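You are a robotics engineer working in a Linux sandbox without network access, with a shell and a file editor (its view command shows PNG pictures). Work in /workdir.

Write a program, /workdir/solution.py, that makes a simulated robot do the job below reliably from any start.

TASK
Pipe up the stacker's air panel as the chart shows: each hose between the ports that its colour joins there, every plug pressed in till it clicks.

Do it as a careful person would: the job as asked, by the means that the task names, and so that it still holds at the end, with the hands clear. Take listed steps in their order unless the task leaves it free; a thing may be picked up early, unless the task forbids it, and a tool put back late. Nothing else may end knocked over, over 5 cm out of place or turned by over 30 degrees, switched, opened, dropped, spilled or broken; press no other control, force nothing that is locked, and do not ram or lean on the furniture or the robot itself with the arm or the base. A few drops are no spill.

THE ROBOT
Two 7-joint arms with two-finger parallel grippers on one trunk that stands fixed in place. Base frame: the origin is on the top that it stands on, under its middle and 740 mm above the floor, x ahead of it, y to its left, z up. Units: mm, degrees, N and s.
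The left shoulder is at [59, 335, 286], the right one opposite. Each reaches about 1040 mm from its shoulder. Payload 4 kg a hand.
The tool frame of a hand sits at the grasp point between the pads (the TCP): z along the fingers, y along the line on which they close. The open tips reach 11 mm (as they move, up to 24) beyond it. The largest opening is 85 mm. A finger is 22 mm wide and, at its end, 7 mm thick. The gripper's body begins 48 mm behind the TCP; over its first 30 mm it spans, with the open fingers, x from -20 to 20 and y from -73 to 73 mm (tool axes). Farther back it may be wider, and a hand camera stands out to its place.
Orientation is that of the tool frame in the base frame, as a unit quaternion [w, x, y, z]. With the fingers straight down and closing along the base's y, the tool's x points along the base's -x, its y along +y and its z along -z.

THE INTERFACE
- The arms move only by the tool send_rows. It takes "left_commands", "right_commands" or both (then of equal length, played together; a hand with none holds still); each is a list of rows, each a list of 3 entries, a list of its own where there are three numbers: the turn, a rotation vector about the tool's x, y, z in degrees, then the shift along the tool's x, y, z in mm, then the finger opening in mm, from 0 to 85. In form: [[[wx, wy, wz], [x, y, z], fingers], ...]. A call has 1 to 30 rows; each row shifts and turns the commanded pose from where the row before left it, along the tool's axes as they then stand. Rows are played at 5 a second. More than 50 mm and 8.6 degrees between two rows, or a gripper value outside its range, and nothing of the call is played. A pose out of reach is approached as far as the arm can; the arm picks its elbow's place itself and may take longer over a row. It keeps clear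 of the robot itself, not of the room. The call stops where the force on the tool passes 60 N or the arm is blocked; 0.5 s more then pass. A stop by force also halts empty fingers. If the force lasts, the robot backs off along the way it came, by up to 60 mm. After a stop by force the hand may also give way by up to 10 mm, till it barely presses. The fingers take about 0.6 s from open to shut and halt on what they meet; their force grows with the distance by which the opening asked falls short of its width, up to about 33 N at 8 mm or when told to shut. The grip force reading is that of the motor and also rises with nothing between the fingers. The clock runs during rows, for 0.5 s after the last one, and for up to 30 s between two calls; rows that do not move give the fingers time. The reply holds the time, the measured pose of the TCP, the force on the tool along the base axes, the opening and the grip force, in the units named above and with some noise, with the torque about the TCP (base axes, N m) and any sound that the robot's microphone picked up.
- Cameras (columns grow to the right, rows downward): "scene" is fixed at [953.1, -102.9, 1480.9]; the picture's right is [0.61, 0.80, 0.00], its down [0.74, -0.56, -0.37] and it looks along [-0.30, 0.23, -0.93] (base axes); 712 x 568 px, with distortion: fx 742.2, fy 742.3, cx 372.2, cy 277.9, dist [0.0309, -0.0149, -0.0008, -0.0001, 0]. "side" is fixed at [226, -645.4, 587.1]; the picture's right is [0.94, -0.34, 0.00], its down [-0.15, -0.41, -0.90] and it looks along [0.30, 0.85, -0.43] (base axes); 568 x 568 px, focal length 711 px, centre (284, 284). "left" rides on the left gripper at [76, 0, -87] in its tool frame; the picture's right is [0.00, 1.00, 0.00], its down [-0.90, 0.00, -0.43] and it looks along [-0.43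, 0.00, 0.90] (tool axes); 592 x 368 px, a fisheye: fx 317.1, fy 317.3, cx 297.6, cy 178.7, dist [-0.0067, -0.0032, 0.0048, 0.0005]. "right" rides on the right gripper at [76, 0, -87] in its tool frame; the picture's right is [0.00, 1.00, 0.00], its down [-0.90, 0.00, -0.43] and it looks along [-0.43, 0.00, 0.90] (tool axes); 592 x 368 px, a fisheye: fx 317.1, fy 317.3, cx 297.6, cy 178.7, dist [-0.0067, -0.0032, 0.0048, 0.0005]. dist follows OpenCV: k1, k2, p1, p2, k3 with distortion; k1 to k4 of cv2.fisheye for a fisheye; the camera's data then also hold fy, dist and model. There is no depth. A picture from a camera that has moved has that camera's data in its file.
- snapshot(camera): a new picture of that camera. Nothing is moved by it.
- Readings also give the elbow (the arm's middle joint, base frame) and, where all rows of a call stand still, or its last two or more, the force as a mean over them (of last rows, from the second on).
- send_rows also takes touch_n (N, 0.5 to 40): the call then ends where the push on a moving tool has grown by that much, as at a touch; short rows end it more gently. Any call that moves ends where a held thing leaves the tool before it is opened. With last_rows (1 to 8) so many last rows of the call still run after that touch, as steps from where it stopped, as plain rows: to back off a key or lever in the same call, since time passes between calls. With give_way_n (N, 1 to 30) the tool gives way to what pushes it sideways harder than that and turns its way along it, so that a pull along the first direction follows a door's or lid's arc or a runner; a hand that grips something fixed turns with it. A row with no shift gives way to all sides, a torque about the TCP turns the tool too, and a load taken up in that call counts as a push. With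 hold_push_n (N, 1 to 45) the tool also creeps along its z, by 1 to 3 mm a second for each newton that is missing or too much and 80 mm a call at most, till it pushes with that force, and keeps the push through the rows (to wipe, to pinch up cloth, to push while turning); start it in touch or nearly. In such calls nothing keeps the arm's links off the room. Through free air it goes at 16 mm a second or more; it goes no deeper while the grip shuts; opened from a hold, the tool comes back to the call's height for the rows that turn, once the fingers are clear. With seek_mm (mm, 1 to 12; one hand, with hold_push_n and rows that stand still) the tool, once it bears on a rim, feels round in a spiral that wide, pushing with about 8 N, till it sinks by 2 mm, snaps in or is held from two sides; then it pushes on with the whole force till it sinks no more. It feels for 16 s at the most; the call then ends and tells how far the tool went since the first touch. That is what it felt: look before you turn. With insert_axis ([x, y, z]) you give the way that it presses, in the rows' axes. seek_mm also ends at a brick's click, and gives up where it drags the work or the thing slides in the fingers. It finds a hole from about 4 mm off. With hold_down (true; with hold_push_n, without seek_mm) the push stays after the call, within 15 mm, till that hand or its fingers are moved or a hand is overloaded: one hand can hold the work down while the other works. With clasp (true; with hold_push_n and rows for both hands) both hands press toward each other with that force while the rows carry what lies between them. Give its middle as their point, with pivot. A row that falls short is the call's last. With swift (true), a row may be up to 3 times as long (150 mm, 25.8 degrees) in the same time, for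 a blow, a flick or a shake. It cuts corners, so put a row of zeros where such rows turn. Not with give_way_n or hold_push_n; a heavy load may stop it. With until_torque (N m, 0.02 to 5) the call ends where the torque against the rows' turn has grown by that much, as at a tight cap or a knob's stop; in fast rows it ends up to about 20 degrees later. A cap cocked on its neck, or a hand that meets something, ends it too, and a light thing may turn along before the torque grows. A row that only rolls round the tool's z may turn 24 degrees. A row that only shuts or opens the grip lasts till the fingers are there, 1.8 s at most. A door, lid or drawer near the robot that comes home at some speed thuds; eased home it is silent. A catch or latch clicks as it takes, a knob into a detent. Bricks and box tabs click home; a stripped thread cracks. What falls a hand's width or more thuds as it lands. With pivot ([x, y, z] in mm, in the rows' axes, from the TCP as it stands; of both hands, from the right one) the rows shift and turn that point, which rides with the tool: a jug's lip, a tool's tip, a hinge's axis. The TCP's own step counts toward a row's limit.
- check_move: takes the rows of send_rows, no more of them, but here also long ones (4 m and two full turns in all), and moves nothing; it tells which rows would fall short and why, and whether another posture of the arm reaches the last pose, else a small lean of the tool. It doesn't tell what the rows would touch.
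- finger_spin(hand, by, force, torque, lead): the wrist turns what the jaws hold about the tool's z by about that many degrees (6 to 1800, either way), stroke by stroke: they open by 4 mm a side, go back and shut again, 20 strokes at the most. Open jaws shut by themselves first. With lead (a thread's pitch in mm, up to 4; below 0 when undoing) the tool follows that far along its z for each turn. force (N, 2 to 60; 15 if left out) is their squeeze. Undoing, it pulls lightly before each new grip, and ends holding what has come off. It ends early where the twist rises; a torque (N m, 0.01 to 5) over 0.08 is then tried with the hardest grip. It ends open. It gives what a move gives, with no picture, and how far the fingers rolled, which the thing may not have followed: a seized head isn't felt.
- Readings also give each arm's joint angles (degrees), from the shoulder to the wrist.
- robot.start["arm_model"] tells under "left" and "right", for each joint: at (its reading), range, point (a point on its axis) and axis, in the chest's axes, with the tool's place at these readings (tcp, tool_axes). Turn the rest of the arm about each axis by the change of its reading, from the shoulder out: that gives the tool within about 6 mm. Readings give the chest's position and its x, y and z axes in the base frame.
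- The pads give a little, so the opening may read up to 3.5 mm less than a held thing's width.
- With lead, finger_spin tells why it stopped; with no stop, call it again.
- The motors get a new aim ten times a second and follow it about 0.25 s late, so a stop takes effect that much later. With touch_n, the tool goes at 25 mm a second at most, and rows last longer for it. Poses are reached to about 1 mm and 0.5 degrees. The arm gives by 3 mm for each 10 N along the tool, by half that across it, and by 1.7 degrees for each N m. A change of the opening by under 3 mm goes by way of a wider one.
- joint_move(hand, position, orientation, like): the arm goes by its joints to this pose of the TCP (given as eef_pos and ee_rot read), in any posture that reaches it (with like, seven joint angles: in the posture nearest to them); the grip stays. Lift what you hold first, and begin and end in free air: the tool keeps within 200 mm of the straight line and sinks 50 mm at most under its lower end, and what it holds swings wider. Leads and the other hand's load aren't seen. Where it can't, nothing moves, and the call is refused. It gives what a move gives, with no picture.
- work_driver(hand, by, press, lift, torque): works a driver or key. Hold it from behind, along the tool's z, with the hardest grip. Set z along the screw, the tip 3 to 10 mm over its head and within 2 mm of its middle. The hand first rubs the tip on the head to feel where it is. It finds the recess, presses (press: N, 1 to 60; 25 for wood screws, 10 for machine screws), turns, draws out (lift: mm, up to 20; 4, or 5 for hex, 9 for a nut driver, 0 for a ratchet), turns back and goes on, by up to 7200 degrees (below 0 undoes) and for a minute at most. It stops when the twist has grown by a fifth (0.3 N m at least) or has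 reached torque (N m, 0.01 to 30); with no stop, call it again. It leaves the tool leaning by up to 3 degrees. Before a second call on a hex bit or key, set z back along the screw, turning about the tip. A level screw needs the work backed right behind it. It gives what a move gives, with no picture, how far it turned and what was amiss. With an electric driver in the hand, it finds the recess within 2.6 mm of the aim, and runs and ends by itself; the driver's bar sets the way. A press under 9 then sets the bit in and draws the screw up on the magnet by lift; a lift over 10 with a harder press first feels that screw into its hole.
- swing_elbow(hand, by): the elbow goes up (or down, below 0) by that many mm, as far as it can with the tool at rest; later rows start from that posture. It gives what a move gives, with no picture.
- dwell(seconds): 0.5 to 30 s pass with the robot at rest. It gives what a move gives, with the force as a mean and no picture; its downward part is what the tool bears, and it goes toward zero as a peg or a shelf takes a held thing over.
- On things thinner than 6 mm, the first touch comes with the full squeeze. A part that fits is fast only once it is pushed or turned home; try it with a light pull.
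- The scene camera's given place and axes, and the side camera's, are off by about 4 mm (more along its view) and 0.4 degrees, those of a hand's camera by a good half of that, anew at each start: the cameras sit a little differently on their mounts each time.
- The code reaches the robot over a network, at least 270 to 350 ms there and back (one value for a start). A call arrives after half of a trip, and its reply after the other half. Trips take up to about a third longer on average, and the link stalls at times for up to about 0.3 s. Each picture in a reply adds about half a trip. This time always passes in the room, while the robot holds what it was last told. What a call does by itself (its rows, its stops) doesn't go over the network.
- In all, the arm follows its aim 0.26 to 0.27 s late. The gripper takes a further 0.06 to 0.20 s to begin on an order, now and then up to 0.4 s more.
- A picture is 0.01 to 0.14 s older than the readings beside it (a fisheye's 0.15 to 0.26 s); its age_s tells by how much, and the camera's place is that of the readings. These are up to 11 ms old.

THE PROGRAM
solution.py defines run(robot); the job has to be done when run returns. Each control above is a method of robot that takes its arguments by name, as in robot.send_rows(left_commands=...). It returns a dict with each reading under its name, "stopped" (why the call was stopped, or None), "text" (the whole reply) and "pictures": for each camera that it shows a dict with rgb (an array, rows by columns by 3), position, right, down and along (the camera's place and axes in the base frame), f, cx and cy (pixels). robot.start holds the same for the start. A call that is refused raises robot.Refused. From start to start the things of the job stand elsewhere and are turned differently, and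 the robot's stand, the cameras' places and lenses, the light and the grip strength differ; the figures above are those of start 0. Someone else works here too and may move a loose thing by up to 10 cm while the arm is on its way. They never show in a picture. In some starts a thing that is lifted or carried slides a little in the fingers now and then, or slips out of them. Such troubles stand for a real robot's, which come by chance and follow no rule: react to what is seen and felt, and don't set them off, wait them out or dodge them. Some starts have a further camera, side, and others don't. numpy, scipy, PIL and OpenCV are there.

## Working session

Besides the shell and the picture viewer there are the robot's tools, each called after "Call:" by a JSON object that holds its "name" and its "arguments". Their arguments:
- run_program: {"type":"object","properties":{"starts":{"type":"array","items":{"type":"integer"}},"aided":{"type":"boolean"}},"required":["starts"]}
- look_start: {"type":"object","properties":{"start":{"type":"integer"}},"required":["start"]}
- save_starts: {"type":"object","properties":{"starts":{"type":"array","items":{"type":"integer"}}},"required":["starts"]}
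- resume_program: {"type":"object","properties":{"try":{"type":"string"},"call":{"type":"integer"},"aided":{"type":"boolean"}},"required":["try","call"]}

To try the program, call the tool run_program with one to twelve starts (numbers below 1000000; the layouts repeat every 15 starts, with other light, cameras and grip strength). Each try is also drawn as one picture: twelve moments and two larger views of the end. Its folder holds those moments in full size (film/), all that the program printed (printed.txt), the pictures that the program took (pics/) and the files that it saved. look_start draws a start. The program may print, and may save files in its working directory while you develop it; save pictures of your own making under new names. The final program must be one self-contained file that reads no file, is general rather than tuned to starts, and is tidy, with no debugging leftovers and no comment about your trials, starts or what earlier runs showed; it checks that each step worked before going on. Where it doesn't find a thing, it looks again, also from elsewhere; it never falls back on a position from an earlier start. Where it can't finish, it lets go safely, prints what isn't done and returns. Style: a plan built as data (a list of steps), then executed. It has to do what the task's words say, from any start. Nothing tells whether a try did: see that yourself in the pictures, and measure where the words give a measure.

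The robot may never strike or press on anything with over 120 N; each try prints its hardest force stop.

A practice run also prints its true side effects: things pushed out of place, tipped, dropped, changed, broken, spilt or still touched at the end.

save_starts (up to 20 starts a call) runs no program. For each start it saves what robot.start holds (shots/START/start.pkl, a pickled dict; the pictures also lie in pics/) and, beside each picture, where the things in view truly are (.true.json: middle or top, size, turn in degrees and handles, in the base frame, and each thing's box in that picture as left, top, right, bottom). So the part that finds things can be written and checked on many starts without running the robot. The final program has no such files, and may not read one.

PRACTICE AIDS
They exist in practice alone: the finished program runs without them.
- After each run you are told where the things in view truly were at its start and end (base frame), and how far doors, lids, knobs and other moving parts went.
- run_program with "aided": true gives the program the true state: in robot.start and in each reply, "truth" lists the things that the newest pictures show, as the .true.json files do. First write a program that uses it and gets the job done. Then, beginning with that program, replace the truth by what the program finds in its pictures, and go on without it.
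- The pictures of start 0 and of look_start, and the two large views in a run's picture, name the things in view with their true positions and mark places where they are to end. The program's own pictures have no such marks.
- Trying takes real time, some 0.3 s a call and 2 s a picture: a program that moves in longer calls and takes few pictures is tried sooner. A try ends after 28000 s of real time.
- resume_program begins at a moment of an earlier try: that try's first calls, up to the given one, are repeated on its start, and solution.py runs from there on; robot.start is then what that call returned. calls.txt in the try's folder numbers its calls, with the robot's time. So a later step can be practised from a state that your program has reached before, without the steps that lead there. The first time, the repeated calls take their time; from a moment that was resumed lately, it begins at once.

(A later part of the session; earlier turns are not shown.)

```bash
cd /workdir/dev; cat src/20_arm.py src/30_room.py
```

```text
# ---------------------------------------------------------------- the arms

def spin(axis, degrees):
    """Rotation matrices about one fixed axis."""
    k = np.cross(np.eye(3), axis)
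    a = np.radians(degrees)[..., None, None]
    return np.eye(3) + np.sin(a) * k + (1 - np.cos(a)) * (k @ k)


def hand_spheres(opening):
    """Spheres (x, y, z, radius) in the tool frame that cover a hand; the pads come first."""
    h = opening / 2
    tip = finger_reach(opening)
    pads = [(x, s * (h + 3.5), tip - z, 3.7) for s in (-1, 1) for x in (-7.5, 7.5) for z in (3.5, 13, 24)]
    links = [(0, s * y, z, r) for s in (-1, 1) for y, z, r in (
        (h + 9, tip - 44, 12), (h + 20, tip - 52, 14), (h / 2 + 42, -50, 15), (h / 4 + 52, -70, 15),
        (h / 2 + 10, -52, 19), (18, -78, 26))]
    body = [(0, 0, z, 41) for z in (-115, -145, -175, -205, -235)]
    fittings = [(-39, y, z, 14) for y in (-10, 10) for z in (-90, -110)] + [(83, 0, -99, 20), (55, 0, -115, 9)]
    module = [(55, y, -150, 19) for y in (-30, 0, 30)]
    return np.array(pads + links + body + fittings + module)


PADS = 12
HAND_EYE = np.array([76.0, 0.0, -87.0])   # a hand camera's place in the tool frame
HAND_GAZE = np.array([-0.30, 0.0, 0.95])  # the middle of what it sees past the fingers


def finger_reach(opening):
    """How far the finger tips stand out beyond the TCP."""
    return 23.8 - 57.15 * (1 - np.sqrt(1 - ((opening / 2 - 5) / 57.15) ** 2))


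class Arm:
    """The kinematics of one arm, for choosing postures and checking what its links pass."""

    LINK_RADII = np.array([60, 60, 75, 56, 54, 54, 64, 48])
    SWIVELS = np.array([-60, -35, -15, 0, 15, 35, 60])

    def __init__(self, model, chest):
        self.axes = np.array(model["axis"]) @ chest.R.T
        self.joints = chest.points(model["point"])
        self.tool = chest * Pose(np.array(model["tcp"]), np.array(model["tool_axes"]).T)
        self.at = np.array(model["at"])
        self.low, self.high = np.array(model["range"]).T
        _, axes, self.straight = self.chain(np.zeros(7))
        self.signs = np.sign([axes[i, 1 if i % 2 else 2] for i in range(7)])
        self.shoulder = np.append(self.joints[0, :2], self.joints[1, 2])
        self.upper, self.fore = norm(self.joints[3] - self.joints[1]), norm(self.joints[5] - self.joints[3])
        self.hand = norm(self.tool.p - self.joints[5])

    def chain(self, q):
        """The joints' places and axes and the tool's pose at these joint angles."""
        R = np.broadcast_to(np.eye(3), q.shape[:-1] + (3, 3))
        t = np.zeros(q.shape[:-1] + (3,))
        places, axes = [], []
        for i in range(7):
            places.append(R @ self.joints[i] + t)
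            axes.append(R @ self.axes[i])
            R = R @ spin(unit(self.axes[i]), q[..., i] - self.at[i])
            t = places[-1] - R @ self.joints[i]
        return np.stack(places, -2), np.stack(axes, -2), Pose(R @ self.tool.p + t, R @ self.tool.R)

    def links(self, q):
        """The centres of the spheres that cover the links, and the tool's pose."""
        places, _, tool = self.chain(q)
        shoulder, elbow, wrist = places[..., 1, :], places[..., 3, :], places[..., 5, :]
        centres = [shoulder + s * (elbow - shoulder) for s in (0.45, 0.72, 1)]
        centres += [elbow + s * (wrist - elbow) for s in (0.28, 0.52, 0.76, 1)]
        return np.stack(centres + [wrist + 50 * tool.R[..., 2]], -2), tool

    def follow(self, q, goal, steps=3):
        """The joint angles nearest to q that reach the goal, and whether they do."""
        q = np.array(q, float)
        for step in range(steps + 1):
            places, axes, tool = self.chain(q)
            twist = 0.5 * np.cross(tool.R, goal.R, axis=-2).sum(-1)
            miss = np.concatenate([goal.p - tool.p, 300 * twist], -1)
            if step == steps:
                return q, norm(miss) < 3
            J = np.concatenate([np.cross(axes, tool.p[..., None, :] - places), 300 * axes], -1)
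            q += np.degrees(apply(J, np.linalg.solve(transposed(J) @ J + 40 * np.eye(6), miss[..., None])[..., 0]))

    def margin(self, q):
        """Degrees left to the nearest joint limit; a nearly straight elbow counts as one."""
        return np.minimum(np.minimum(q - self.low, self.high - q).min(-1), (q[..., 3] - 12) / 1.5)

    def postures(self, goals, margin=6):
        """The postures that reach the goals, as (index of the goal, joint angles)."""
        index, swivel = grid(np.arange(len(goals.p)), self.SWIVELS)
        reach = (goals.p - self.hand * goals.R[..., 2] - self.shoulder)[index]
        span = norm(reach)
        near = (span < self.upper + self.fore - 3) & (span > 240)
        index, swivel, reach, span = index[near], swivel[near], reach[near], span[near]
        if not len(index):
            return index, np.zeros((0, 7))
        side = frame(reach, UP)
        along = (self.upper ** 2 - self.fore ** 2 + span ** 2) / (2 * span)
        out = np.sqrt(np.maximum(self.upper ** 2 - along ** 2, 1))
        elbow = apply(side, heading(swivel) * out[:, None] + UP * along[:, None])
        y_axis = np.array([0.0, 1.0, 0.0])
        found = []
        for lean in (1, -1):
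            q1, q2 = bearing(lean * elbow), lean * angle_between(elbow, UP)
            R = spin(UP, q1) @ spin(y_axis, q2)
            forearm = apply(transposed(R), reach - elbow)
            q3, q4 = bearing(self.signs[3] * forearm), self.signs[3] * angle_between(forearm, UP)
            rest = transposed(R @ spin(UP, q3) @ spin(y_axis, q4)) @ goals.R[index] @ self.straight.R.T
            for bend in (1, -1):
                q5, q6 = bearing(bend * rest[..., 2]), bend * angle_between(rest[..., 2], UP)
                q7 = bearing((transposed(spin(UP, q5) @ spin(y_axis, q6)) @ rest)[..., 0])
                found.append(wrap(np.stack([q1, q2, q3, q4, q5, q6, q7], -1) * self.signs))
        index, q = np.tile(index, 4), np.concatenate(found)
        keep = self.margin(q) > margin - 4
        index = index[keep]
        q, reached = self.follow(q[keep], goals[index])
        keep = reached & (self.margin(q) > margin)
        return index[keep], q[keep]


# ---------------------------------------------------------------- hoses, and what must not be hit

@dataclass(eq=False)
class Plug:
    """A plug by the middle of its sleeve and its axis toward the nipple."""
    colour: str
    middle: np.ndarray
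    axis: np.ndarray
    match: float = 0.0  # how well it explains the pictures
    port: str = None    # where it is seated
    sides: int = 1      # from how many sides it was seen
    views: list = ()

    def at(self, along):
        return self.middle + np.multiply.outer(along, self.axis)

    @property
    def lying(self):
        return abs(self.axis[2]) < 0.6

    def frames(self, rolls):
        """Poses with z toward the nipple: x is up at roll 0 if it lies, or at that compass angle if it stands."""
        R = frame(self.axis, UP if self.lying else [1, 0, 0]) @ spin(UP, -np.asarray(rolls, float))
        return Pose(np.broadcast_to(self.middle, R.shape[:-1]), R)


def hose_curves(a, b, sways, count=48):
    """Points along a hose from plug a to plug b; each sway shifts the two handles of its curve."""
    t = np.linspace(0, 1, count)[:, None]
    near, far = 3 * t * (1 - t) ** 2, 3 * t * t * (1 - t)
    back = -SLEEVE_HALF - FERRULE_LENGTH
    chord = ((1 - t) ** 3 + near) * a.at(back) + (far + t ** 3) * b.at(back)
    chord = chord + near * sways[:, None, 0] + far * sways[:, None, 1]
    rise = -near * a.axis - far * b.axis
    handle = np.full((len(sways), 1, 1), 200.0)
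    for _ in range(4):
        length = norm(np.diff(chord + handle * rise, axis=1)).sum(1)
        handle = np.clip(handle + (HOSE_LENGTH - length[:, None, None]) / 1.4, 20, 300)
    return np.maximum(chord + handle * rise, [-np.inf, -np.inf, HOSE_RADIUS])


@dataclass
class Hose:
    colour: str
    plugs: list = field(default_factory=list)
    sway: np.ndarray = field(default_factory=lambda: np.zeros((2, 3)))

    @property
    def seated(self):
        return [plug for plug in self.plugs if plug.port]

    @property
    def loose(self):
        return [plug for plug in self.plugs if not plug.port]

    def other(self, plug):
        return next((p for p in self.plugs if p is not plug), None)

    def curve(self):
        return hose_curves(*self.plugs, self.sway[None])[0] if len(self.plugs) == 2 else np.zeros((0, 3))

    def beads(self, but=None):
        """Rows of (x, y, z, stiffness) that outline it, leaving out one plug and the hose next to that."""
        curve = self.curve()
        stiffness, kept, rows = np.ones(len(curve)), np.ones(len(curve), bool), []
        for plug in self.plugs:
            away = norm(curve - plug.middle)
            if plug is but:
                kept &= away > 60
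                continue
            firm = 8.0 if plug.port else 3.0
            along, angle = grid([-19, -10, -3, 4, 11], np.arange(0, 360, 60))
            ring = (heading(angle) * np.where(along < -SLEEVE_HALF, 2, 5)[:, None]) @ plug.frames(0).R.T
            rows.append(np.insert(plug.at(along) + ring, 3, firm, -1))
            stiffness = np.maximum(stiffness, firm * ramp(away, 110, 20))
        return np.concatenate(rows + [np.column_stack([curve, stiffness])[kept]])


class Cloud:
    """Beads as thick as a hose, and the cost of coming near them."""

    def __init__(self, *beads):
        self.beads = np.concatenate([[[0, 0, -1e3, 0]], *beads])
        self.tree = cKDTree(self.beads[:, :3])

    def cost(self, points, radii, wanted):
        """For sets of spheres along the last axis: about 1 for a touch of a soft hose."""
        far = np.max(radii) + wanted + HOSE_RADIUS
        gap, index = np.full(points.shape[:-1], np.inf), np.zeros(points.shape[:-1], int)
        if len(self.beads) > 1:
            near = ((points > self.beads[1:, :3].min(0) - far) & (points < self.beads[1:, :3].max(0) + far)).all(-1)
            gap[near], index[near] = self.tree.query(points[near], distance_upper_bound=far)
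        return (self.beads[index % len(self.beads), 3] * shortfall(gap - radii - HOSE_RADIUS, wanted)).max(-1)


def shortfall(gap, wanted):
    """Zero for a gap as wide as wanted, one for a touch, and more beyond."""
    return np.maximum(0, 1 - gap / wanted) ** 2


def capsule_gap(points, a, b, radius):
    share = np.clip((points - a) @ (b - a) / ((b - a) @ (b - a)), 0, 1)
    return norm(points - a - share[..., None] * (b - a)) - radius


class Room:
    """All that is known of the surroundings, with distances to it."""

    def __init__(self):
        self.panel = None
        self.chart = None
        self.hoses = {colour: Hose(colour) for colour in COLOURS}
        self.robot = []  # capsules of the mast, the arms' feet and the resting arm

    def port(self, name):
        return self.panel.points(PORTS[name])

    def seated(self, colour, port):
        """The plug as it sits in this port."""
        return Plug(colour, self.port(port) + SLEEVE_HALF * UP, -UP, 1.0, port)

    def cloud(self, but=None):
        """All hoses but the one of this colour."""
        return Cloud(*(hose.beads() for hose in self.hoses.values() if hose.colour != but))

    def edge_gap(self, points):
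        """How far these places are inside the bench's front edge."""
        return self.panel.local(points)[..., 1] - BENCH_EDGE

    def may_hold_plug(self, points):
        """Whether these places are on or over the bench, within reach and not inside anything."""
        inside = (self.edge_gap(points) > -40) & (self.panel.local(points)[..., :2].max(-1) < WALL_DISTANCE)
        free = (self.bench_gap(points + 8 * UP) > 4) & (self.chart is None or self.chart_gap(points) > 0)
        return inside & free & (norm(points) < 1200)

    def bench_gap(self, points):
        """Distances to the bench top and the panel."""
        gap = points[..., 2].copy()
        if self.panel is not None:
            near = (gap < 130) & (norm(points[..., :2] - self.panel.points(PANEL_MIDDLE)[:2]) < 300)
            x, y, z = self.panel.local(points[near]).astype(np.float32).T[..., None]
            b, ports = np.float32(PANEL_BLOCKS.T), np.float32(list(PORTS.values())).T
            flat = np.hypot(np.maximum(0, np.maximum(b[0] - x, x - b[1])), np.maximum(0, np.maximum(b[2] - y, y - b[3])))
            flat = np.hstack([flat, np.maximum(0, np.hypot(x - ports[0], y - ports[1]) - 9)])
            over = z - np.append(b[4], ports[2])
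            gap[near] = np.minimum(gap[near], np.where(flat > 0, np.hypot(flat, np.maximum(over, 0)), over).min(-1))
        return gap

    def ground(self, points):
        """The height of whatever is under a plug that stands at these places."""
        x, y, _ = np.moveaxis(self.panel.local(points), -1, 0)[..., None]
        b = PANEL_BLOCKS.T
        return (b[4] * ((x > b[0] - 4) & (x < b[1] + 4) & (y > b[2] - 4) & (y < b[3] + 4))).max(-1)

    def chart_gap(self, points):
        """Distances to the chart's easel; until it is found, to all places where it could stand."""
        if self.chart is not None:
            foot, half = self.chart, CHART_HALF_WIDTH
        else:
            foot, half = Pose(self.panel.points([0, 225, 0]), self.panel.R), 340
        x, y, z = np.moveaxis(foot.local(points), -1, 0)
        faces = np.stack([np.maximum(z * np.cos(CHART_SLOPE) - y * np.sin(CHART_SLOPE), z - CHART_HEIGHT),
                          np.abs(x) - half, y - CHART_DEPTH], -1)
        return norm(np.maximum(faces, 0)) + np.minimum(faces.max(-1), 0)

    def far_gap(self, points):
        """Distances to the things that are to be given a wide berth."""
        gaps = [capsule_gap(points, *capsule) for capsule in self.robot]
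        if self.panel is not None:
            gaps += [self.chart_gap(points), WALL_DISTANCE - self.panel.local(points)[..., :2].max(-1)]
        return np.min(gaps, 0)
```

```bash
cd /workdir/dev; cat src/40_view.py src/48_outline.py src/50_plugs.py
```

```text
# ---------------------------------------------------------------- pictures

class Mount:
    """What is learnt about one camera: how it really sits, and the colour it gives the bench."""

    def __init__(self, spread):
        self.spread = np.array(spread, float)
        self.tints = []
        self.learn(np.zeros(6))

    def learn(self, error):
        self.error, self.correction = error, small_pose(error)


class View:
    """One picture with the geometry of its camera."""

    def __init__(self, picture, mount, tool=None, opening=None):
        self.mount, self.tool, self.opening = mount, tool, opening
        u, _, v = np.linalg.svd(np.array([picture["right"], picture["down"], picture["along"]], float).T)
        self.given = Pose(np.array(picture["position"], float), u @ v)
        self.f = np.array([picture["f"], picture.get("fy", picture["f"])], float)
        self.centre = np.array([picture["cx"], picture["cy"]], float)
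        self.k = np.array(picture.get("dist", np.zeros(5)), float)
        self.fisheye = picture.get("model") == "fisheye"
        rgb = np.asarray(picture["rgb"], np.float32)
        self.rgb = rgb / self._bench_colour(rgb)
        self.layers = {}
        self.free = self._past_fingers()

    def _bench_colour(self, rgb):
        pixels = rgb[::3, ::3].reshape(-1, 3) + 1
        grey = pixels.mean(1)
        pale = np.ptp(pixels, axis=1) < 0.4 * grey
        low, high = np.percentile(grey[pale], (60, 95))
        colour = np.median(pixels[pale & (grey >= low) & (grey <= high)], 0)
        self.mount.tints.append(colour / colour.mean())
        return (np.median(self.mount.tints, 0) * colour.mean()).astype(np.float32)

    def _past_fingers(self):
        """One where the picture shows the room, zero where it shows the hand that carries the camera."""
        free = np.ones(self.rgb.shape[:2], np.float32)
        if self.tool is not None:
            h, tip = self.opening / 2, finger_reach(self.opening)
            parts = ([(11, h, tip), (11, h + 8, tip), (11, h, tip - 38), (11, h + 15, tip - 38), (11, h + 12, tip - 14)],
                     [(20, h + 2, tip - 40), (14, h + 38, tip - 48), (14, h / 2 + 56, -84), (20, 6, -84)],
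                     [(30, 0, -70), (30, 30, -70), (30, 0, -80), (30, 30, -80)])
            for corners, side in itertools.product(parts, (1, -1)):
                points = self.tool.points([(x * s, y * side, z) for x, y, z in corners for s in (1, -1)])
                cv2.fillConvexPoly(free, cv2.convexHull(self.project(points).round().astype(np.int32)), 0)
        return free

    @property
    def pose(self):
        return self.given * self.mount.correction

    def _distort(self, n):
        k, x, y = self.k, n[..., :1], n[..., 1:]
        r2 = x * x + y * y
        if self.fisheye:
            return n * (1 + r2 * (k[0] + r2 * (k[1] + r2 * (k[2] + r2 * k[3]))))
        skew = np.concatenate([2 * k[2] * x * y + k[3] * (r2 + 2 * x * x), k[2] * (r2 + 2 * y * y) + 2 * k[3] * x * y], -1)
        return n * (1 + r2 * (k[0] + r2 * (k[1] + r2 * k[4]))) + skew

    def project(self, points, pose=None):
        c = (pose or self.pose).local(points)
        if self.fisheye:
            r = np.hypot(c[..., :1], c[..., 1:2]) + 1e-9
            n = c[..., :2] / r * np.minimum(np.arctan2(r, c[..., 2:]), 1.6)
        else:
            n = np.clip(c[..., :2] / np.maximum(c[..., 2:], 1), -1.5, 1.5)
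        return self._distort(n) * self.f + self.centre

    def rays(self, pixels):
        seen = (np.asarray(pixels, float) - self.centre) / self.f
        n = seen.copy()
        for _ in range(6):
            n += seen - self._distort(n)
        r = norm(n)[..., None] + 1e-9
        c = np.concatenate([n * np.sin(r) / r, np.cos(r)] if self.fisheye else [n, np.ones_like(r)], -1)
        return unit(c) @ self.pose.R.T

    def on_level(self, pixels, z):
        """Where these pixels' rays meet the level z."""
        rays, eye = self.rays(pixels), self.pose.p
        return eye + rays * (z - eye[2]) / np.minimum(rays[..., 2:], -1e-3)

    def shows(self, points):
        return self.sample(self.free, points) > 0.99

    def sample(self, layer, points):
        """The layer's values at the places where these points show."""
        return values_at(layer, self.project(points))

    def pixel_size(self, points):
        """How many mm a pixel spans at these points."""
        return norm(points - self.given.p) / self.f[0]

    def layer(self, colour):
        """How much each pixel looks like this colour, from 0 to 1."""
        if colour not in self.layers:
            self.layers[colour] = likeness(self.rgb, colour) * self.free
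        return self.layers[colour]


def values_at(layer, pixels, blend=cv2.INTER_LINEAR):
    """A layer's values at these pixels; zero outside the picture."""
    flat = pixels.astype(np.float32).reshape(-1, 2)
    values = cv2.remap(layer, np.resize(flat, (-(-len(flat) // 1024), 1024, 2)), None, blend)
    return values.reshape((-1,) + layer.shape[2:])[:len(flat)].reshape(pixels.shape[:-1] + layer.shape[2:])


def likeness(rgb, colour):
    """For colours given as shares of the bench's colour."""
    r, g, b = np.moveaxis(rgb, -1, 0)
    top = rgb.max(-1) + 0.06
    if colour == "blue":
        return ramp((b - np.maximum(r, g)) / top, 0.10, 0.40)
    if colour == "green":
        return ramp((g - r) / top, 0.12, 0.42) * ramp((g - b) / top, 0.0, 0.10)
    if colour == "red":
        return ramp((r - np.maximum(g, b)) / top, 0.15, 0.55) * ramp((g - b) / top, 0.22, 0.12)
    if colour == "black":
        return ramp(np.log(top), -0.1, -2.1) * ramp(np.ptp(rgb, axis=-1) / top, 0.45, 0.25)
    golden = ramp((np.minimum(r, g) - b) / top, 0.12, 0.52)
    if colour == "yellow":
        return golden * ramp(g / (r + 0.01), 0.76, 0.86)
    return golden * ramp(g / (r + 0.01), 0.50, 0.62)


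def contrast(colour, inside, outside):
    """How well two likenesses fit a thing of this colour against something else; a shadow is half black."""
    if colour == "black":
        return ramp(inside, 0.15, 0.35) * np.clip(5 * (inside - outside), -1, 1)
    return inside - outside


def blobs(layer, smallest, largest):
    """The middles of the patches in a layer whose area in pixels lies between these."""
    _, _, stats, middles = cv2.connectedComponentsWithStats((layer > 0.5).astype(np.uint8))
    area = stats[1:, cv2.CC_STAT_AREA]
    return middles[1:][(area >= smallest) & (area <= largest)]


def peaks(layer, radius, least, most=60):
    """The pixels, strongest first, at which a layer shows a round patch of about this radius."""
    patch = cv2.GaussianBlur(layer, (0, 0), 0.6 * radius) - cv2.GaussianBlur(layer, (0, 0), 1.5 * radius)
    size = 2 * int(np.ceil(radius)) + 1
    rows, cols = np.nonzero((patch >= cv2.dilate(patch, np.ones((size, size), np.uint8))) & (patch > least))
    return np.stack([cols, rows], -1)[np.argsort(-patch[rows, cols])[:most]].astype(float)


# ---------------------------------------------------------------- measuring a plug by the outline of its sleeve

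SIDE_POINTS = grid([-1.0, 1.0], np.linspace(-10.5, 10.5, 8))             # side, place along the sleeve
END_POINTS = grid([-1.0, 1.0], np.radians([-60, -49, -38, 38, 49, 60]))  # end, angle round its rim
RIM_RADIUS, RIM_HALF = 7.85, 12.75                                       # a sleeve's size as its rounded edges show it
EDGE_NOISE, VIEW_SHIFT, VIEW_BLOOM = 0.3, 0.7, 0.2                       # pixels, mm, pixels


def outline(view, middles, axes, nudge=0.0):
    """The pixels of points on the outlines of sleeves; nudge slides the points along the outline."""
    middles, axes = middles[..., None, :], axes[..., None, :]
    eye = view.pose.p - middles
    height = dot(eye, axes)[..., None]
    near, share = unit(eye - height * axes), RIM_RADIUS / np.maximum(norm(eye - height * axes)[..., None], 9)
    across = np.cross(axes, near)
    side, along = (v[:, None] for v in SIDE_POINTS)
    sides = (along + nudge) * axes + RIM_RADIUS * (side * np.sqrt(1 - share ** 2) * across + share * near)
    end, angle = END_POINTS[0][:, None], END_POINTS[1][:, None] + nudge / RIM_RADIUS
    bulge = np.where(end * height > RIM_HALF, -1, 1)
    ends = end * RIM_HALF * axes + RIM_RADIUS * (np.sin(angle) * across + bulge * np.cos(angle) * near)
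    return view.project(middles + np.concatenate([sides, ends], -2))


def find_edges(view, colour, middle, axis, reach):
    """Seeks the sleeve's edge across its outline: the pixels, the normals, which are found and which are in sight."""
    pixels = outline(view, middle, axis)
    normals = unit(outline(view, middle, axis, 0.3) - pixels)[:, ::-1] * [1, -1]
    normals *= np.sign(dot(normals, pixels - view.project(middle)))[:, None]
    t = np.arange(-reach - 3, reach + 3.01, 0.25)
    lines = pixels[:, None] + t[:, None] * normals[:, None]
    rgb, like = values_at(view.rgb, lines, cv2.INTER_CUBIC), values_at(view.layer(colour), lines)
    slope = norm(np.roll(rgb, 2, 1) - np.roll(rgb, -2, 1))
    leaves = contrast(colour, np.roll(like, 7, 1), np.roll(like, -7, 1))
    best = (slope / (rgb.max(-1) + 0.3) * leaves.clip(0) * np.exp(-0.5 * (t / reach) ** 2) * (np.abs(t) <= reach)).argmax(1)
    rows = np.arange(len(best))
    weight = (slope - 0.5 * slope[rows, best, None]).clip(1e-9) * (np.abs(t - t[best, None]) < 1.6)
    offset = weight @ t / weight.sum(1)
    free = values_at(view.free, lines)
    in_sight = free[:, np.abs(t) <= 3].min(1) > 0.99
    return pixels + offset[:, None] * normals, normals, in_sight & (leaves[rows, best] > 0.25), in_sight


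def measure(views, plug, level=None):
    """Fits a plug to its edges in the pictures, as lying flat with its middle at a level if one is given.

    Each picture may be a little shifted and blurred on its own.  The result has the fit's misfit,
    the least share of edges that agree in a picture, and how far its place and axis may be off.
    """
    base = frame(plug.axis, UP if plug.lying else [1, 0, 0])
    x = np.zeros(5 + 3 * len(views))
    spread = np.array([30, 30, 30, 40, 40] + [VIEW_SHIFT, VIEW_SHIFT, VIEW_BLOOM] * len(views))
    steps = np.vstack([np.zeros(len(x)), 0.02 * np.eye(len(x))])

    def unpack(x):
        own = x[..., 5:].reshape(x.shape[:-1] + (-1, 3))
        middle = plug.middle + x[..., :3]
        axis = unit(np.insert(np.radians(x[..., 3:5]), 2, 1.0, -1) @ base.T)
        return middle, axis, [(middle + own[..., i, :2] @ view.pose.R[:, :2].T, own[..., i, 2:]) for i, view in enumerate(views)]

    for reach in (6.0, 4.0, 2.5, 2.0):
        _, axis, seen = unpack(x)
        edges = [find_edges(view, plug.colour, place, axis, reach) for view, (place, _) in zip(views, seen)]
        found = np.concatenate([edge[2] for edge in edges])
        for _ in range(4):
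            middle, axis, seen = unpack(x + steps)
            misses = np.hstack([dot(outline(view, place, axis) - pixels, normals) + bloom
                                for view, (place, bloom), (pixels, normals, _, _) in zip(views, seen, edges)]) / EDGE_NOISE
            beliefs = (x + steps) / spread
            if level is not None:
                beliefs = np.column_stack([beliefs, (middle[:, 2] - level) / 0.6, np.degrees(axis[:, 2]) / 1.0])
            trust = found / np.sqrt(1 + (misses[0] / reach) ** 2)
            terms = np.hstack([misses * trust, beliefs])
            J = (terms[1:] - terms[0]) / 0.02
            x = x - np.linalg.solve(J @ J.T + 0.02 * np.eye(len(x)), J @ terms[0])
    in_sight = np.array([edge[3] for edge in edges])
    errors = np.where(found, np.abs(misses[0]), 99).reshape(in_sight.shape)
    covariance = np.linalg.inv(J @ J.T)
    middle, axis, seen = unpack(x)
    fit = Plug(plug.colour, middle, axis, views=list(views))
    fit.misfit = (4 * np.log1p((np.minimum(errors, 5) / 2) ** 2) * in_sight).sum() + (beliefs[0] ** 2).sum()
    fit.agreement = ((errors < 3) & in_sight).sum(1) / np.maximum(in_sight.sum(1), 14)
    fit.parts = np.array([(plug_match(view, plug.colour, place[None], axis[None])[0], trail(view, fit)) for view, (place, _) in zip(views, seen)])
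    fit.match = (fit.parts[:, 0] * fit.agreement * (0.4 + 0.6 * fit.parts[:, 1])).max()
    fit.doubt = np.sqrt([np.linalg.eigvalsh(block)[-1] for block in (covariance[:3, :3], covariance[3:5, 3:5])])
    return fit


# ---------------------------------------------------------------- finding the plugs

def plug_match(view, colour, middles, axes):
    """How well plugs at these places explain a picture, up to about 1; what is hidden counts for nothing."""
    sight = unit(middles - view.pose.p)
    facing = dot(sight, axes)[:, None, None]
    side = unit(np.cross(axes, sight))[:, None]
    depth = np.cross(axes[:, None], side)
    ahead = np.cross(sight[:, None], side)
    step = np.maximum(1.3, 1.1 * view.pixel_size(middles))[:, None, None]

    # Six parts of four pairs of points each, one point on the plug's colour and one off it: the sleeve's
    # two sides, its two ends where nipple and ferrule leave them free, the hose, and the sleeve's middle.
    across, along = (v[:, None] for v in grid([-1.0, 1.0], [-9.5, -3.0, 3.0, 9.5]))
    outline, outward = [along * axes[:, None] + SLEEVE_RADIUS * across * side], [across * side]
    end, across = (v[:, None] for v in grid([-1.0, 1.0], [-0.78, -0.65, 0.65, 0.78]))
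    bulge = end * np.sqrt(1 - across ** 2) * np.sign(facing)
    outline.append(end * SLEEVE_HALF * axes[:, None] + SLEEVE_RADIUS * (across * side + bulge * depth))
    outward.append(end * ahead)
    outline, outward = np.concatenate(outline, 1), np.concatenate(outward, 1)
    along, across = (v[:, None] for v in grid([-28.0, -35.0], [-1.0, 1.0]))
    hose, flank = along * axes[:, None], across * (HOSE_RADIUS + 2.5 + step) * side
    core = np.array([[-8.0], [-3.0], [3.0], [8.0]]) * axes[:, None]
    front = np.array([[21.0], [25.0], [29.0], [33.0]]) * axes[:, None]
    inside = np.concatenate([outline - step * outward, hose, core], 1)
    outside = np.concatenate([outline + step * outward, hose + flank, front], 1)
    values = view.sample(view.layer(colour) + 2 * view.free, middles[:, None] + np.stack([inside, outside]))
    seen = (values.min(0) >= 1.999).reshape(-1, 6, 4)
    parts = (contrast(colour, *(values - 2)).reshape(-1, 6, 4) * seen).sum(-1) / 4
    share = seen.mean(-1)
    worst = np.where(share > 0.4, parts / np.maximum(share, 0.4), 1).min(-1)
    return 0.65 * parts.mean(-1) + 0.35 * worst * share.mean(-1)


def trail(view, plug):
    """How clearly a picture shows a hose that leaves the plug, from 0 to 1; what is hidden counts for half."""
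    root, back = view.project(plug.at(np.array([-23.0, -24.0]))) @ [1, 1j]
    size = view.pixel_size(plug.middle)
    stretch = np.clip(abs(back - root) * size, 0.6, 1.0) / size
    lean, bend = (v[:, None] for v in grid(np.radians(np.arange(-24, 25, 8)), np.radians(np.arange(-10, 11, 2))))
    course = np.exp(1j * (np.angle(back - root) + lean + bend * np.arange(12)))
    flank = 1j * course * ((HOSE_RADIUS + 3) / size + 1)
    points = root + 5 * stretch * np.cumsum(course, 1) + np.array([0, 1, -1])[:, None, None] * flank
    values = values_at(view.layer(plug.colour) + 2 * view.free, np.stack([points.real, points.imag], -1)) - 2
    ridge = contrast(plug.colour, values[0], values[1:].max(0)).clip(0, 0.7) / 0.7
    return np.where(values.min(0) > -0.001, ridge, 0.5).mean(1).max()


def polish(view, plug, level=None):
    """The plug near this one that matches a picture best; lying flat at a level if one is given."""
    R = frame(plug.axis, UP if plug.lying else [1, 0, 0])
    spread = [3, 3, 1e-6, 1e-6, 8] if level else [5, 5, 5, 14, 14]

    def unpack(x):
        return plug.middle + x[..., :3], unit(np.insert(np.radians(x[..., 3:]), 2, 1.0, -1) @ R.T)

    x, match = anneal(lambda x: plug_match(view, plug.colour, *unpack(x)), np.zeros(5), spread, 8, 72)
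    return Plug(plug.colour, *unpack(x), match)


def distinct(plugs, view, apart=11.0):
    """The best matching plugs first, without those that show in the same place as a better one."""
    kept = []
    for plug in sorted(plugs, key=lambda p: -p.match):
        sight = plug.middle - view.pose.p
        if all(norm(np.cross(sight, unit(other.middle - view.pose.p))) > apart for other in kept):
            kept.append(plug)
    return kept


def likeliest(view, colour, middles, axes, most):
    """Those of these plugs that a picture bears out best."""
    match = plug_match(view, colour, middles, axes)
    plugs = distinct([Plug(colour, middles[i], axes[i], match[i]) for i in np.argsort(-match)[:600]], view)[:5 * most]
    return sorted(plugs, key=lambda plug: -plug.match - 0.6 * trail(view, plug))[:most]


def spot_lying(view, colour, allowed, most=3):
    """The plugs that seem to lie flat on the bench in a picture, at allowed places."""
    size = abs(view.pose.p[2]) / view.f[0] * 1.15
    middles = view.on_level(peaks(view.layer(colour), SLEEVE_RADIUS / size, 0.06, 150), SLEEVE_RADIUS)
    middles = middles[allowed(middles)]
    if not len(middles):
        return []
    index, yaw, along = grid(np.arange(len(middles)), np.arange(0, 360, 15), [-4, 0, 4])
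    plugs = likeliest(view, colour, middles[index] + along[:, None] * heading(yaw), heading(yaw), most)
    return [polish(view, plug, SLEEVE_RADIUS) for plug in plugs]


def spot_anywhere(view, colour, allowed, most=3):
    """The plugs, at any height and slope, that a picture seems to show at allowed places."""
    pixels = np.concatenate([peaks(view.layer(colour), radius, 0.06, 40) for radius in (7, 11, 17)])
    middles = (view.pose.p + np.geomspace(95, 460, 13)[:, None, None] * view.rays(pixels)).reshape(-1, 3)
    middles = middles[allowed(middles)]
    if not len(middles):
        return []
    slopes = [(0, 1), (18, 6), (42, 10), (66, 14), (90, 20), (118, 12), (150, 6)]
    axes = np.concatenate([heading(np.arange(n) * 360 / n) * np.sin(np.radians(s)) - UP * np.cos(np.radians(s))
                           for s, n in slopes])
    i, j = grid(np.arange(len(middles)), np.arange(len(axes)))
    return [polish(view, plug) for plug in likeliest(view, colour, middles[i], axes[j], most)]


def spot(view, colour, room, allowed):
    """The plugs that a hand's picture shows at allowed places, measured, the clearest first."""
    guesses = spot_lying(view, colour, allowed) + spot_anywhere(view, colour, allowed)
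    plugs = [settle([view], plug, room) for plug in guesses if plug.match > 0.35]
    return distinct([plug for plug in plugs if allowed(plug.middle[None])[0]], view)


def settle(views, plug, room):
    """Measures a plug; as lying flat on the bench or the plate unless the pictures tell otherwise."""
    eye = views[-1].pose.p
    sight = unit(plug.middle - eye)
    best = measure(views, plug)
    if len(views) == 1:
        mirrored = Plug(plug.colour, best.middle, best.axis - 2 * (best.axis @ sight) * sight)
        best = min(best, measure(views, mirrored), key=lambda fit: fit.misfit + 25 * fit.axis[2] ** 2 * (1 - fit.axis[2] ** 2))
    if best.middle[2] < 35 and sight[2] < -0.2:
        level = SLEEVE_RADIUS + min(room.ground(best.middle), PANEL_BLOCKS[0, 4])
        middle = best.middle + (len(views) == 1) * sight * (level - best.middle[2]) / sight[2]
        flat = measure(views, Plug(plug.colour, middle, unit(best.axis - sight * best.axis[2] / sight[2])), level)
        if flat.misfit < best.misfit + 10:
            return flat
    return best


def fit_sway(views, hose):
    """Bends the model of a hose between its two plugs to where the pictures show it."""
    layers = [cv2.GaussianBlur(view.layer(hose.colour), (0, 0), 1.5)
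              - cv2.GaussianBlur(view.layer(hose.colour), (0, 0), 3.0 / view.pixel_size(hose.plugs[0].middle) + 4)
              for view in views]

    def score(x):
        curves = hose_curves(*hose.plugs, x.reshape(-1, 2, 3))
        match = [view.sample(layer, curves).clip(0, 0.3).mean(-1) for view, layer in zip(views, layers)]
        return np.mean(match, 0) / 0.3 - 0.05 * (x ** 2).mean(-1) / 50 ** 2

    hose.sway = anneal(score, np.zeros(6), [45, 45, 5] * 2, 10, 240)[0].reshape(2, 3)
```

```bash
cd /workdir/dev; cat src/45_panel.py src/60_rig.py src/65_route.py
```

```text
# ---------------------------------------------------------------- finding the panel and the chart

def match_pattern(pattern, view, pixels, tolerance):
    """The pose on the bench at which most points of the pattern show at these pixels, and how many do."""
    found = view.on_level(pixels[:60], pattern[:, 2, None, None])[..., :2] @ [1, 1j]
    flat = pattern[:, :2] @ [1, 1j]
    i, j, k, m = grid(*map(np.arange, (len(flat), len(flat), found.shape[1], found.shape[1])))
    want, have = flat[j] - flat[i], found[j, m] - found[i, k]
    fits = (i < j) & (np.abs(want) > 80) & (np.abs(np.abs(want) - np.abs(have)) < tolerance)
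    if not fits.any():
        return None, 0
    rotor = np.exp(1j * np.angle(have[fits] / want[fits]))
    shift = found[i, k][fits] - rotor * flat[i[fits]]
    miss = np.abs((shift[:, None] + rotor[:, None] * flat)[..., None] - found)
    miss = miss[np.maximum(0, 1 - (miss.min(-1) / tolerance) ** 2).sum(-1).argmax()]
    hit = miss.min(-1) < tolerance
    a, b = flat[hit], found[hit, miss.argmin(-1)[hit]]
    yaw = np.angle(np.vdot(a - a.mean(), b - b.mean()))
    shift = b.mean() - np.exp(1j * yaw) * a.mean()
    return level_pose(shift.real, shift.imag, np.degrees(yaw)), int(hit.sum())


def find_panel(view):
    """The panel's rough pose from the pattern of its brass ports, or None."""
    scale = view.f[0] / abs(view.pose.p[2] - 50)
    layer = cv2.morphologyEx(view.layer("brass"), cv2.MORPH_CLOSE, np.ones((3, 3), np.uint8))
    pixels = blobs(layer, 30 * scale ** 2, 700 * scale ** 2)
    pose, count = match_pattern(np.array(list(PORTS.values())), view, pixels, 9.0)
    return pose if count >= 7 else None


def chart_dots(offsets=(0, 0)):
    return (np.array(list(CHART_DOTS.values()))[:, None] + np.reshape(offsets, (-1, 2))) @ CHART_FACE + 2 * UP


def find_chart(view, distance):
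    """The chart's pose from the pattern of its amber dots, or None."""
    pixels = peaks(view.layer("brass"), 6.0 * view.f[0] / distance, 0.15, 45)
    pose, count = match_pattern(chart_dots()[:, 0], view, pixels, 7.0)
    return pose if count >= 7 else None


def read_chart(view, chart):
    """{port: colour} for the dots in plain view, from the colour of the line that leaves each."""
    radius, angle = grid(np.arange(11, 19, 2), np.arange(0, 360, 6))
    colours = {}
    for name, ring in zip(CHART_DOTS, chart_dots(radius[:, None] * heading(angle)[:, :2])):
        points = chart.points(ring)
        strength = {c: np.sort(view.sample(view.layer(c), points))[-10:].mean() for c in COLOURS}
        strength["black"] = min(strength["black"], 0.4)  # a dot's name is black too
        colour = max(strength, key=strength.get)
        if strength[colour] > 0.3 and view.shows(points).all():
            colours[name] = colour
    return colours


def find_mouth(view, guess, reach):
    """The pixel of a port's bore, as a pale or dark disc in a brass ring near the guess, or None."""
    step = 0.4
    offsets = np.arange(-reach - 8, reach + 8.01, step)
    points = guess + np.stack(np.meshgrid(offsets, offsets, [0.0]), -1)[:, :, 0]
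    rgb = view.sample(view.rgb, points)
    brass = (rgb[..., :2].mean(-1) - rgb[..., 2]) / (rgb.max(-1) + 0.15)
    y, x = np.mgrid[-20:21, -20:21] * step
    radius, sector = np.hypot(x, y), np.floor(np.arctan2(y, x) / (np.pi / 4)) % 8

    def mean_over(mask):
        return cv2.matchTemplate(brass, (mask / mask.sum()).astype(np.float32), cv2.TM_CCORR)

    disc = mean_over(radius < 4.6)
    ring = np.array([mean_over((radius > 5.2) & (radius < 7) & (sector == s)) for s in range(8)])
    score = cv2.GaussianBlur(ring.mean(0) - disc, (0, 0), 1.0)
    row, col = np.unravel_index((score + ring.min(0) - disc).argmax(), score.shape)
    rows, cols = np.mgrid[:score.shape[0], :score.shape[1]]
    near = np.hypot(rows - row, cols - col) < 5
    weight = near * np.maximum(0, score - 0.93 * score[near].max())
    if (ring.min(0) - disc)[row, col] < 0.08 or score[row, col] < 0.15:
        return None
    middle = np.array([(weight * cols).sum(), (weight * rows).sum(), 0]) / weight.sum()
    return view.project(points[20, 20] + step * middle)


class Survey:
    """Fits the panel's pose and the cameras' mounting errors to all sightings of its ports."""

    def __init__(self, room, mounts):
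        self.room, self.mounts = room, mounts
        self.sightings = []

    def add(self, view, reach=4.0):
        """Takes in the open ports that this picture shows; returns how many these are."""
        seen = []
        for name in PORTS:
            mouth = self.room.port(name)
            sight = view.pose.p - mouth
            if view.shows(mouth + 9 * heading(np.arange(0, 360, 60))).all() and unit(sight)[2] > 0.5 and norm(sight) < 420:
                pixel = find_mouth(view, mouth, reach)
                if pixel is not None:
                    seen.append((PORTS[name], pixel))
        if len(seen) >= 2:
            self.sightings.append((view, *map(np.array, zip(*seen))))
            self._solve()
        return len(seen)

    def _solve(self):
        mounts = [self.mounts[hand] for hand in HANDS]
        panel = self.room.panel

        def misses(x):
            place = level_pose(*x[:3])
            errors = dict(zip(mounts, x[3:].reshape(-1, 6)))
            fixes = {mount: small_pose(error) for mount, error in errors.items()}
            terms = [(view.project(place.points(ports), view.given * fixes[view.mount]) - pixels).ravel() / 0.5
                     for view, ports, pixels in self.sightings]
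            return np.concatenate(terms + [error / mount.spread for mount, error in errors.items()])

        start = np.concatenate([panel.p[:2], [bearing(panel.R[:, 0])]] + [m.error for m in mounts])
        x = least_squares(misses, start, loss="soft_l1", f_scale=1.5, max_nfev=15).x
        self.room.panel = level_pose(*x[:3])
        for mount, error in zip(mounts, x[3:].reshape(-1, 6)):
            mount.learn(error)


# ---------------------------------------------------------------- driving the robot

class Rig:
    """The robot's controls and its latest readings."""

    def __init__(self, robot):
        self.robot, self.now = robot, robot.start
        chest = Pose(np.array(self.now["chest position"]), np.array(self.now["chest axes"]).T)
        self.arms = {hand: Arm(self.now["arm_model"][hand], chest) for hand in HANDS}
        self.mounts = {hand: Mount([2.5, 2.5, 4.0, 0.3, 0.3, 0.3]) for hand in HANDS}
        self.mounts["scene"] = Mount([6.0] * 3 + [0.5] * 3)
        self.opening = {hand: 85.0 for hand in HANDS}
        self.home = {hand: self.pose(hand) for hand in HANDS}
        self.snaps = 0

    def call(self, control, **arguments):
        try:
            self.now = getattr(self.robot, control)(**arguments)
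        except self.robot.Refused as refusal:
            raise Setback(f"{control} was refused: {refusal}") from refusal
        heard = str(self.now.get("heard", ""))
        self.snaps += "snap" in heard or "click" in heard
        return self.now["stopped"]

    def pose(self, hand):
        w, x, y, z = self.now[hand + "_ee_rot"]
        return Pose(np.array(self.now[hand + "_eef_pos"]), Rotation.from_quat([x, y, z, w]).as_matrix())

    def joints(self, hand):
        return np.array(self.now[hand + "_joint angles"])

    def width(self, hand):
        return self.now[hand + "_grip_width"]

    def force(self, hand):
        return np.array(self.now.get(hand + "_mean force", self.now[hand + "_contact_force"]))

    def look(self, camera):
        picture = self.robot.snapshot(camera=camera)["pictures"][camera]
        hand = (self.pose(camera), self.width(camera)) if camera in HANDS else ()
        return View(picture, self.mounts[camera], *hand)

    def move(self, hand, *goals, mm=25.0, degrees=6.0, opening=None, **options):
        """Takes the tool straight from goal to goal; returns why it was stopped, or None."""
        if opening is not None:
            self.opening[hand] = float(opening)
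        way = steps_through([self.pose(hand), *goals], mm, degrees)
        steps = way[:-1].inverse() * way[1:]
        rows = [[w.tolist(), s.tolist(), self.opening[hand]] for w, s in zip(turn_of(steps.R), steps.p)]
        for first in range(0, len(rows), 30):
            stopped = self.call("send_rows", **{hand + "_commands": rows[first:first + 30]}, **options)
            if stopped:
                return stopped
        return None

    def stay(self, hand, rows=1, opening=None, **options):
        """Rows that leave the tool where it is, to work the fingers or to press."""
        if opening is not None:
            self.opening[hand] = float(opening)
        still = [[[0, 0, 0], [0, 0, 0], self.opening[hand]]] * rows
        return self.call("send_rows", **{hand + "_commands": still}, **options)

    def swing(self, hand, q, goal=None):
        """Takes the arm by its joints to this posture."""
        goal = goal or self.arms[hand].chain(q)[2]
        x, y, z, w = Rotation.from_matrix(goal.R).as_quat()
        stopped = self.call("joint_move", hand=hand, position=goal.p.tolist(), orientation=[w, x, y, z], like=q.tolist())
        if stopped:
            raise Setback(f"the {hand} arm was stopped on its way: {stopped}")


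# ---------------------------------------------------------------- getting about

BLOCKED = 1000.0  # costs are in seconds' worth; this one means that it can't be done


class Pilot:
    """Moves one arm at a time through the room without hitting anything."""

    def __init__(self, rig, room):
        self.rig, self.room = rig, room

    def take_stock(self, hand=None, carried=None):
        """Makes obstacles of the robot, of the other arm if a hand is named, and of all hoses not carried."""
        capsules = [(0 * UP, 900 * UP, 28), (np.array([-60.0, 0, 60]), 60 * UP, 70)]
        for arm in self.rig.arms.values():
            capsules += [(arm.shoulder * [1, 1, 0], arm.shoulder - 60 * UP, 48),
                         (arm.shoulder - 40 * UP, arm.shoulder, 72)]
        if hand is not None:
            places, _, tool = self.rig.arms[other_hand(hand)].chain(self.rig.joints(other_hand(hand)))
            capsules += [(places[1], places[3], 72), (places[3], places[5], 68), (places[5], tool.backed(30).p, 95)]
        self.room.robot, self.cloud = capsules, self.room.cloud(carried)

    def link_gaps(self, hand, q):
        """How near the arm's links come to hard things, the links' centres and the tool's pose."""
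        arm = self.rig.arms[hand]
        links, tool = arm.links(q)
        hard = (np.minimum(self.room.far_gap(links), links[..., 2] - 70) - arm.LINK_RADII).min(-1)
        own = np.min([norm(tool.backed(back).p[..., None, :] - links[..., :2, :]).min(-1) for back in (0, 100, 200)], 0)
        return np.minimum(hard, own - 150), links, tool

    def posture_cost(self, hand, q, hoses=True):
        """The cost of working in these postures."""
        arm = self.rig.arms[hand]
        hard, links, _ = self.link_gaps(hand, q)
        margin = arm.margin(q)
        cost = 5 * shortfall(margin, 28) + 6 * shortfall(hard, 50) + BLOCKED * ((hard < 8) | (margin < 3))
        return cost + (2 * self.cloud.cost(links, arm.LINK_RADII, 25) if hoses else 0)

    def trace(self, hand, q, poses):
        """Follows the straight way through the poses from each posture: where it ends, and its worst cost."""
        way, cost = steps_through(poses, 35, 12), np.zeros(len(q))
        for goal in (way[i] for i in range(len(way.p))):
            q, reached = self.rig.arms[hand].follow(q, goal)
            cost = np.maximum(cost, self.posture_cost(hand, q) + BLOCKED * ~reached)
        return q, cost

    def _hazard(self, hand, q, load=None):
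        """For postures on the way: the gap to hard things and a cost for coming near hoses."""
        hard, links, tool = self.link_gaps(hand, q)
        spheres = hand_spheres(max(self.rig.width(hand), 16))
        points = tool.points(spheres[:, :3])
        gaps = np.minimum(self.room.bench_gap(points), self.room.far_gap(points)) - spheres[:, 3]
        soft = np.maximum(self.cloud.cost(points, spheres[:, 3], 35), self.cloud.cost(links, Arm.LINK_RADII, 35))
        return np.minimum(hard, gaps.min(-1)), soft + (0 if load is None else load(tool))

    def _rate(self, hand, routes, load):
        """The cost of routes that go by the joints from posture to posture."""
        legs = np.diff(routes, axis=1)
        seconds = np.abs(legs).max(-1) / 19
        share = np.linspace(0, 1, int(np.clip(3 * seconds.max(), 8, 24)))[:, None]
        hard, soft = self._hazard(hand, routes[:, :-1, None] + share * legs[:, :, None], load)
        least = np.minimum(18, np.minimum(hard[:, 0, 0], hard[:, -1, -1]) - 3)
        cost = (1.3 + seconds * (1 + (8 * soft + 6 * shortfall(hard, 50)).mean(-1))).sum(-1) + 10 * soft.max((1, 2))
        return cost + BLOCKED * (hard.min((1, 2)) < least)

    def _detours(self, hand, start, end):
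        """Sets of routes that go up and over, and then ever wider at random."""
        arm = self.rig.arms[hand]
        share, lift = grid([0, 0.25, 0.5, 0.75, 1], [50, 110, 180, 260])
        via = start + share[:, None] * (end - start)
        tools = arm.chain(via)[2]
        inward = unit((arm.shoulder - tools.p) * [1, 1, 0]) * ramp(norm(tools.p - arm.shoulder), 600, 900)[:, None]
        for part in (0.35, 0.7, 1.0):
            via = arm.follow(via, tools.shifted(part * lift[:, None] * (UP + 0.6 * inward)))[0]
        yield via[:, None]
        first, second = grid(np.arange(8), np.arange(12, 20))
        yield np.stack([via[first], via[second]], 1)
        for stops, spread in ((1, 15), (2, 15), (2, 30), (3, 35)):
            shares = np.sort(RNG.beta(*[(2, 0.6, 0.8)[stops - 1]] * 2, (40, stops)), axis=1)[..., None]
            scatter = spread * RNG.standard_normal((40, stops, 7)) * [0.5, 0.3, 0.5, 0.6, 1, 1, 1]
            via = start + shares * (end - start) + scatter
            via[..., 1] -= np.sign(via[..., 1]) * RNG.uniform(5, 35, (40, 1))
            yield via

    def route(self, hand, start, end, load=None):
        """The cheapest way found between two postures: its cost and the postures to pass."""
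        arm = self.rig.arms[hand]
        best = np.array([start, end])
        best_cost = self._rate(hand, best[None], load)[0]
        for effort, via in enumerate(self._detours(hand, start, end)):
            if best_cost < np.abs(end - start).max() / 19 + 5 + 3 * effort:
                break
            via = np.clip(via, np.maximum(arm.low + 6, [-999, -999, -999, 22, -999, -999, -999]), arm.high - 6)
            routes = np.concatenate([np.tile(start, (len(via), 1, 1)), via, np.tile(end, (len(via), 1, 1))], 1)
            costs = self._rate(hand, routes, load)
            if costs.min() < best_cost:
                best, best_cost = routes[costs.argmin()], costs.min()
        return best_cost, best

    def _legs(self, hand, start, end):
        """Splits a move by the joints into parts in which the tool strays little."""
        places = self.rig.arms[hand].chain(line(start, end, 15))[2].p
        strays = capsule_gap(places, places[0], places[-1] + 1e-3, 0).max()
        sinks = min(places[0, 2], places[-1, 2]) - places[:, 2].min()
        if strays < 150 and sinks < 35:
            return [end]
        middle = (start + end) / 2
        return self._legs(hand, start, middle) + self._legs(hand, middle, end)

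    def travel_time(self, hand, q):
        return np.abs(q - self.rig.joints(hand)).max(-1) / 19

    def travel(self, hand, postures, costs, goals=None, load=None):
        """Goes to the posture for which its own cost and that of the way are least; returns its index."""
        start = self.rig.joints(hand)
        floor = costs + self.travel_time(hand, postures)
        index = np.argsort(floor)[:min(24, np.sum(costs < BLOCKED))]
        if not len(index):
            raise Setback(f"the {hand} arm can't get there")
        direct = self._rate(hand, np.stack([np.tile(start, (len(index), 1)), postures[index]], 1), load)
        best = (BLOCKED, None, None)
        for i in index[np.argsort(floor[index] + np.minimum(direct / 4, 12))][:5]:
            if best[0] > floor[i] + 8:
                cost, way = self.route(hand, start, postures[i], load)
                best = min(best, (cost + costs[i], i, way), key=lambda found: found[0])
        cost, i, way = best
        if cost >= BLOCKED:
            raise Setback(f"no free way for the {hand} arm")
        stops = [q for a, b in itertools.pairwise(way) for q in self._legs(hand, a, b)]
        for q in stops[:-1]:
            self.rig.swing(hand, q)
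        self.rig.swing(hand, stops[-1], None if goals is None else goals[i])
        return i

    def stand_at(self, hand, tools, costs=0.0):
        """Takes the empty hand to the handiest of these poses that is well clear of everything."""
        self.take_stock(hand)
        index, q = self.rig.arms[hand].postures(tools, 10)
        costs = np.broadcast_to(costs, len(tools.p))[index] + 3 * shortfall(self.rig.arms[hand].margin(q), 30)
        keep = np.argsort(costs + self.travel_time(hand, q))[:400]
        hard, soft = self._hazard(hand, q[keep])
        self.travel(hand, q[keep], costs[keep] + 30 * soft + 6 * shortfall(hard, 60) + BLOCKED * (hard < 22))

    def look_at(self, hand, target, distances, elevations, azimuths=range(0, 360, 30), rate=None):
        """Takes a picture of the target with the hand's camera, from the handiest of these sides."""
        distance, elevation, azimuth, roll = grid(distances, elevations, azimuths, np.arange(0, 360, 45))
        out = heading(azimuth) * np.cos(np.radians(elevation))[:, None] + UP * np.sin(np.radians(elevation))[:, None]
        eyes = Pose(target + distance[:, None] * out, frame(-out, heading(azimuth + 90)) @ spin(UP, roll))
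        tools = eyes * Pose(HAND_EYE, frame(HAND_GAZE, [0, 1, 0])).inverse()
        tools = tools[(tools.R[:, 2, 2] < -0.25) & (tools.p[:, 2] > 60)]
        self.stand_at(hand, tools, 0.0 if rate is None else rate(tools))
        return self.rig.look(hand)

    def park(self, hand):
        """Takes the arm back to about where it began, or above that."""
        self.stand_at(hand, self.rig.home[hand].shifted(np.array([[0], [70], [140], [210]]) * UP), [1.5, 1, 0, 0])
```

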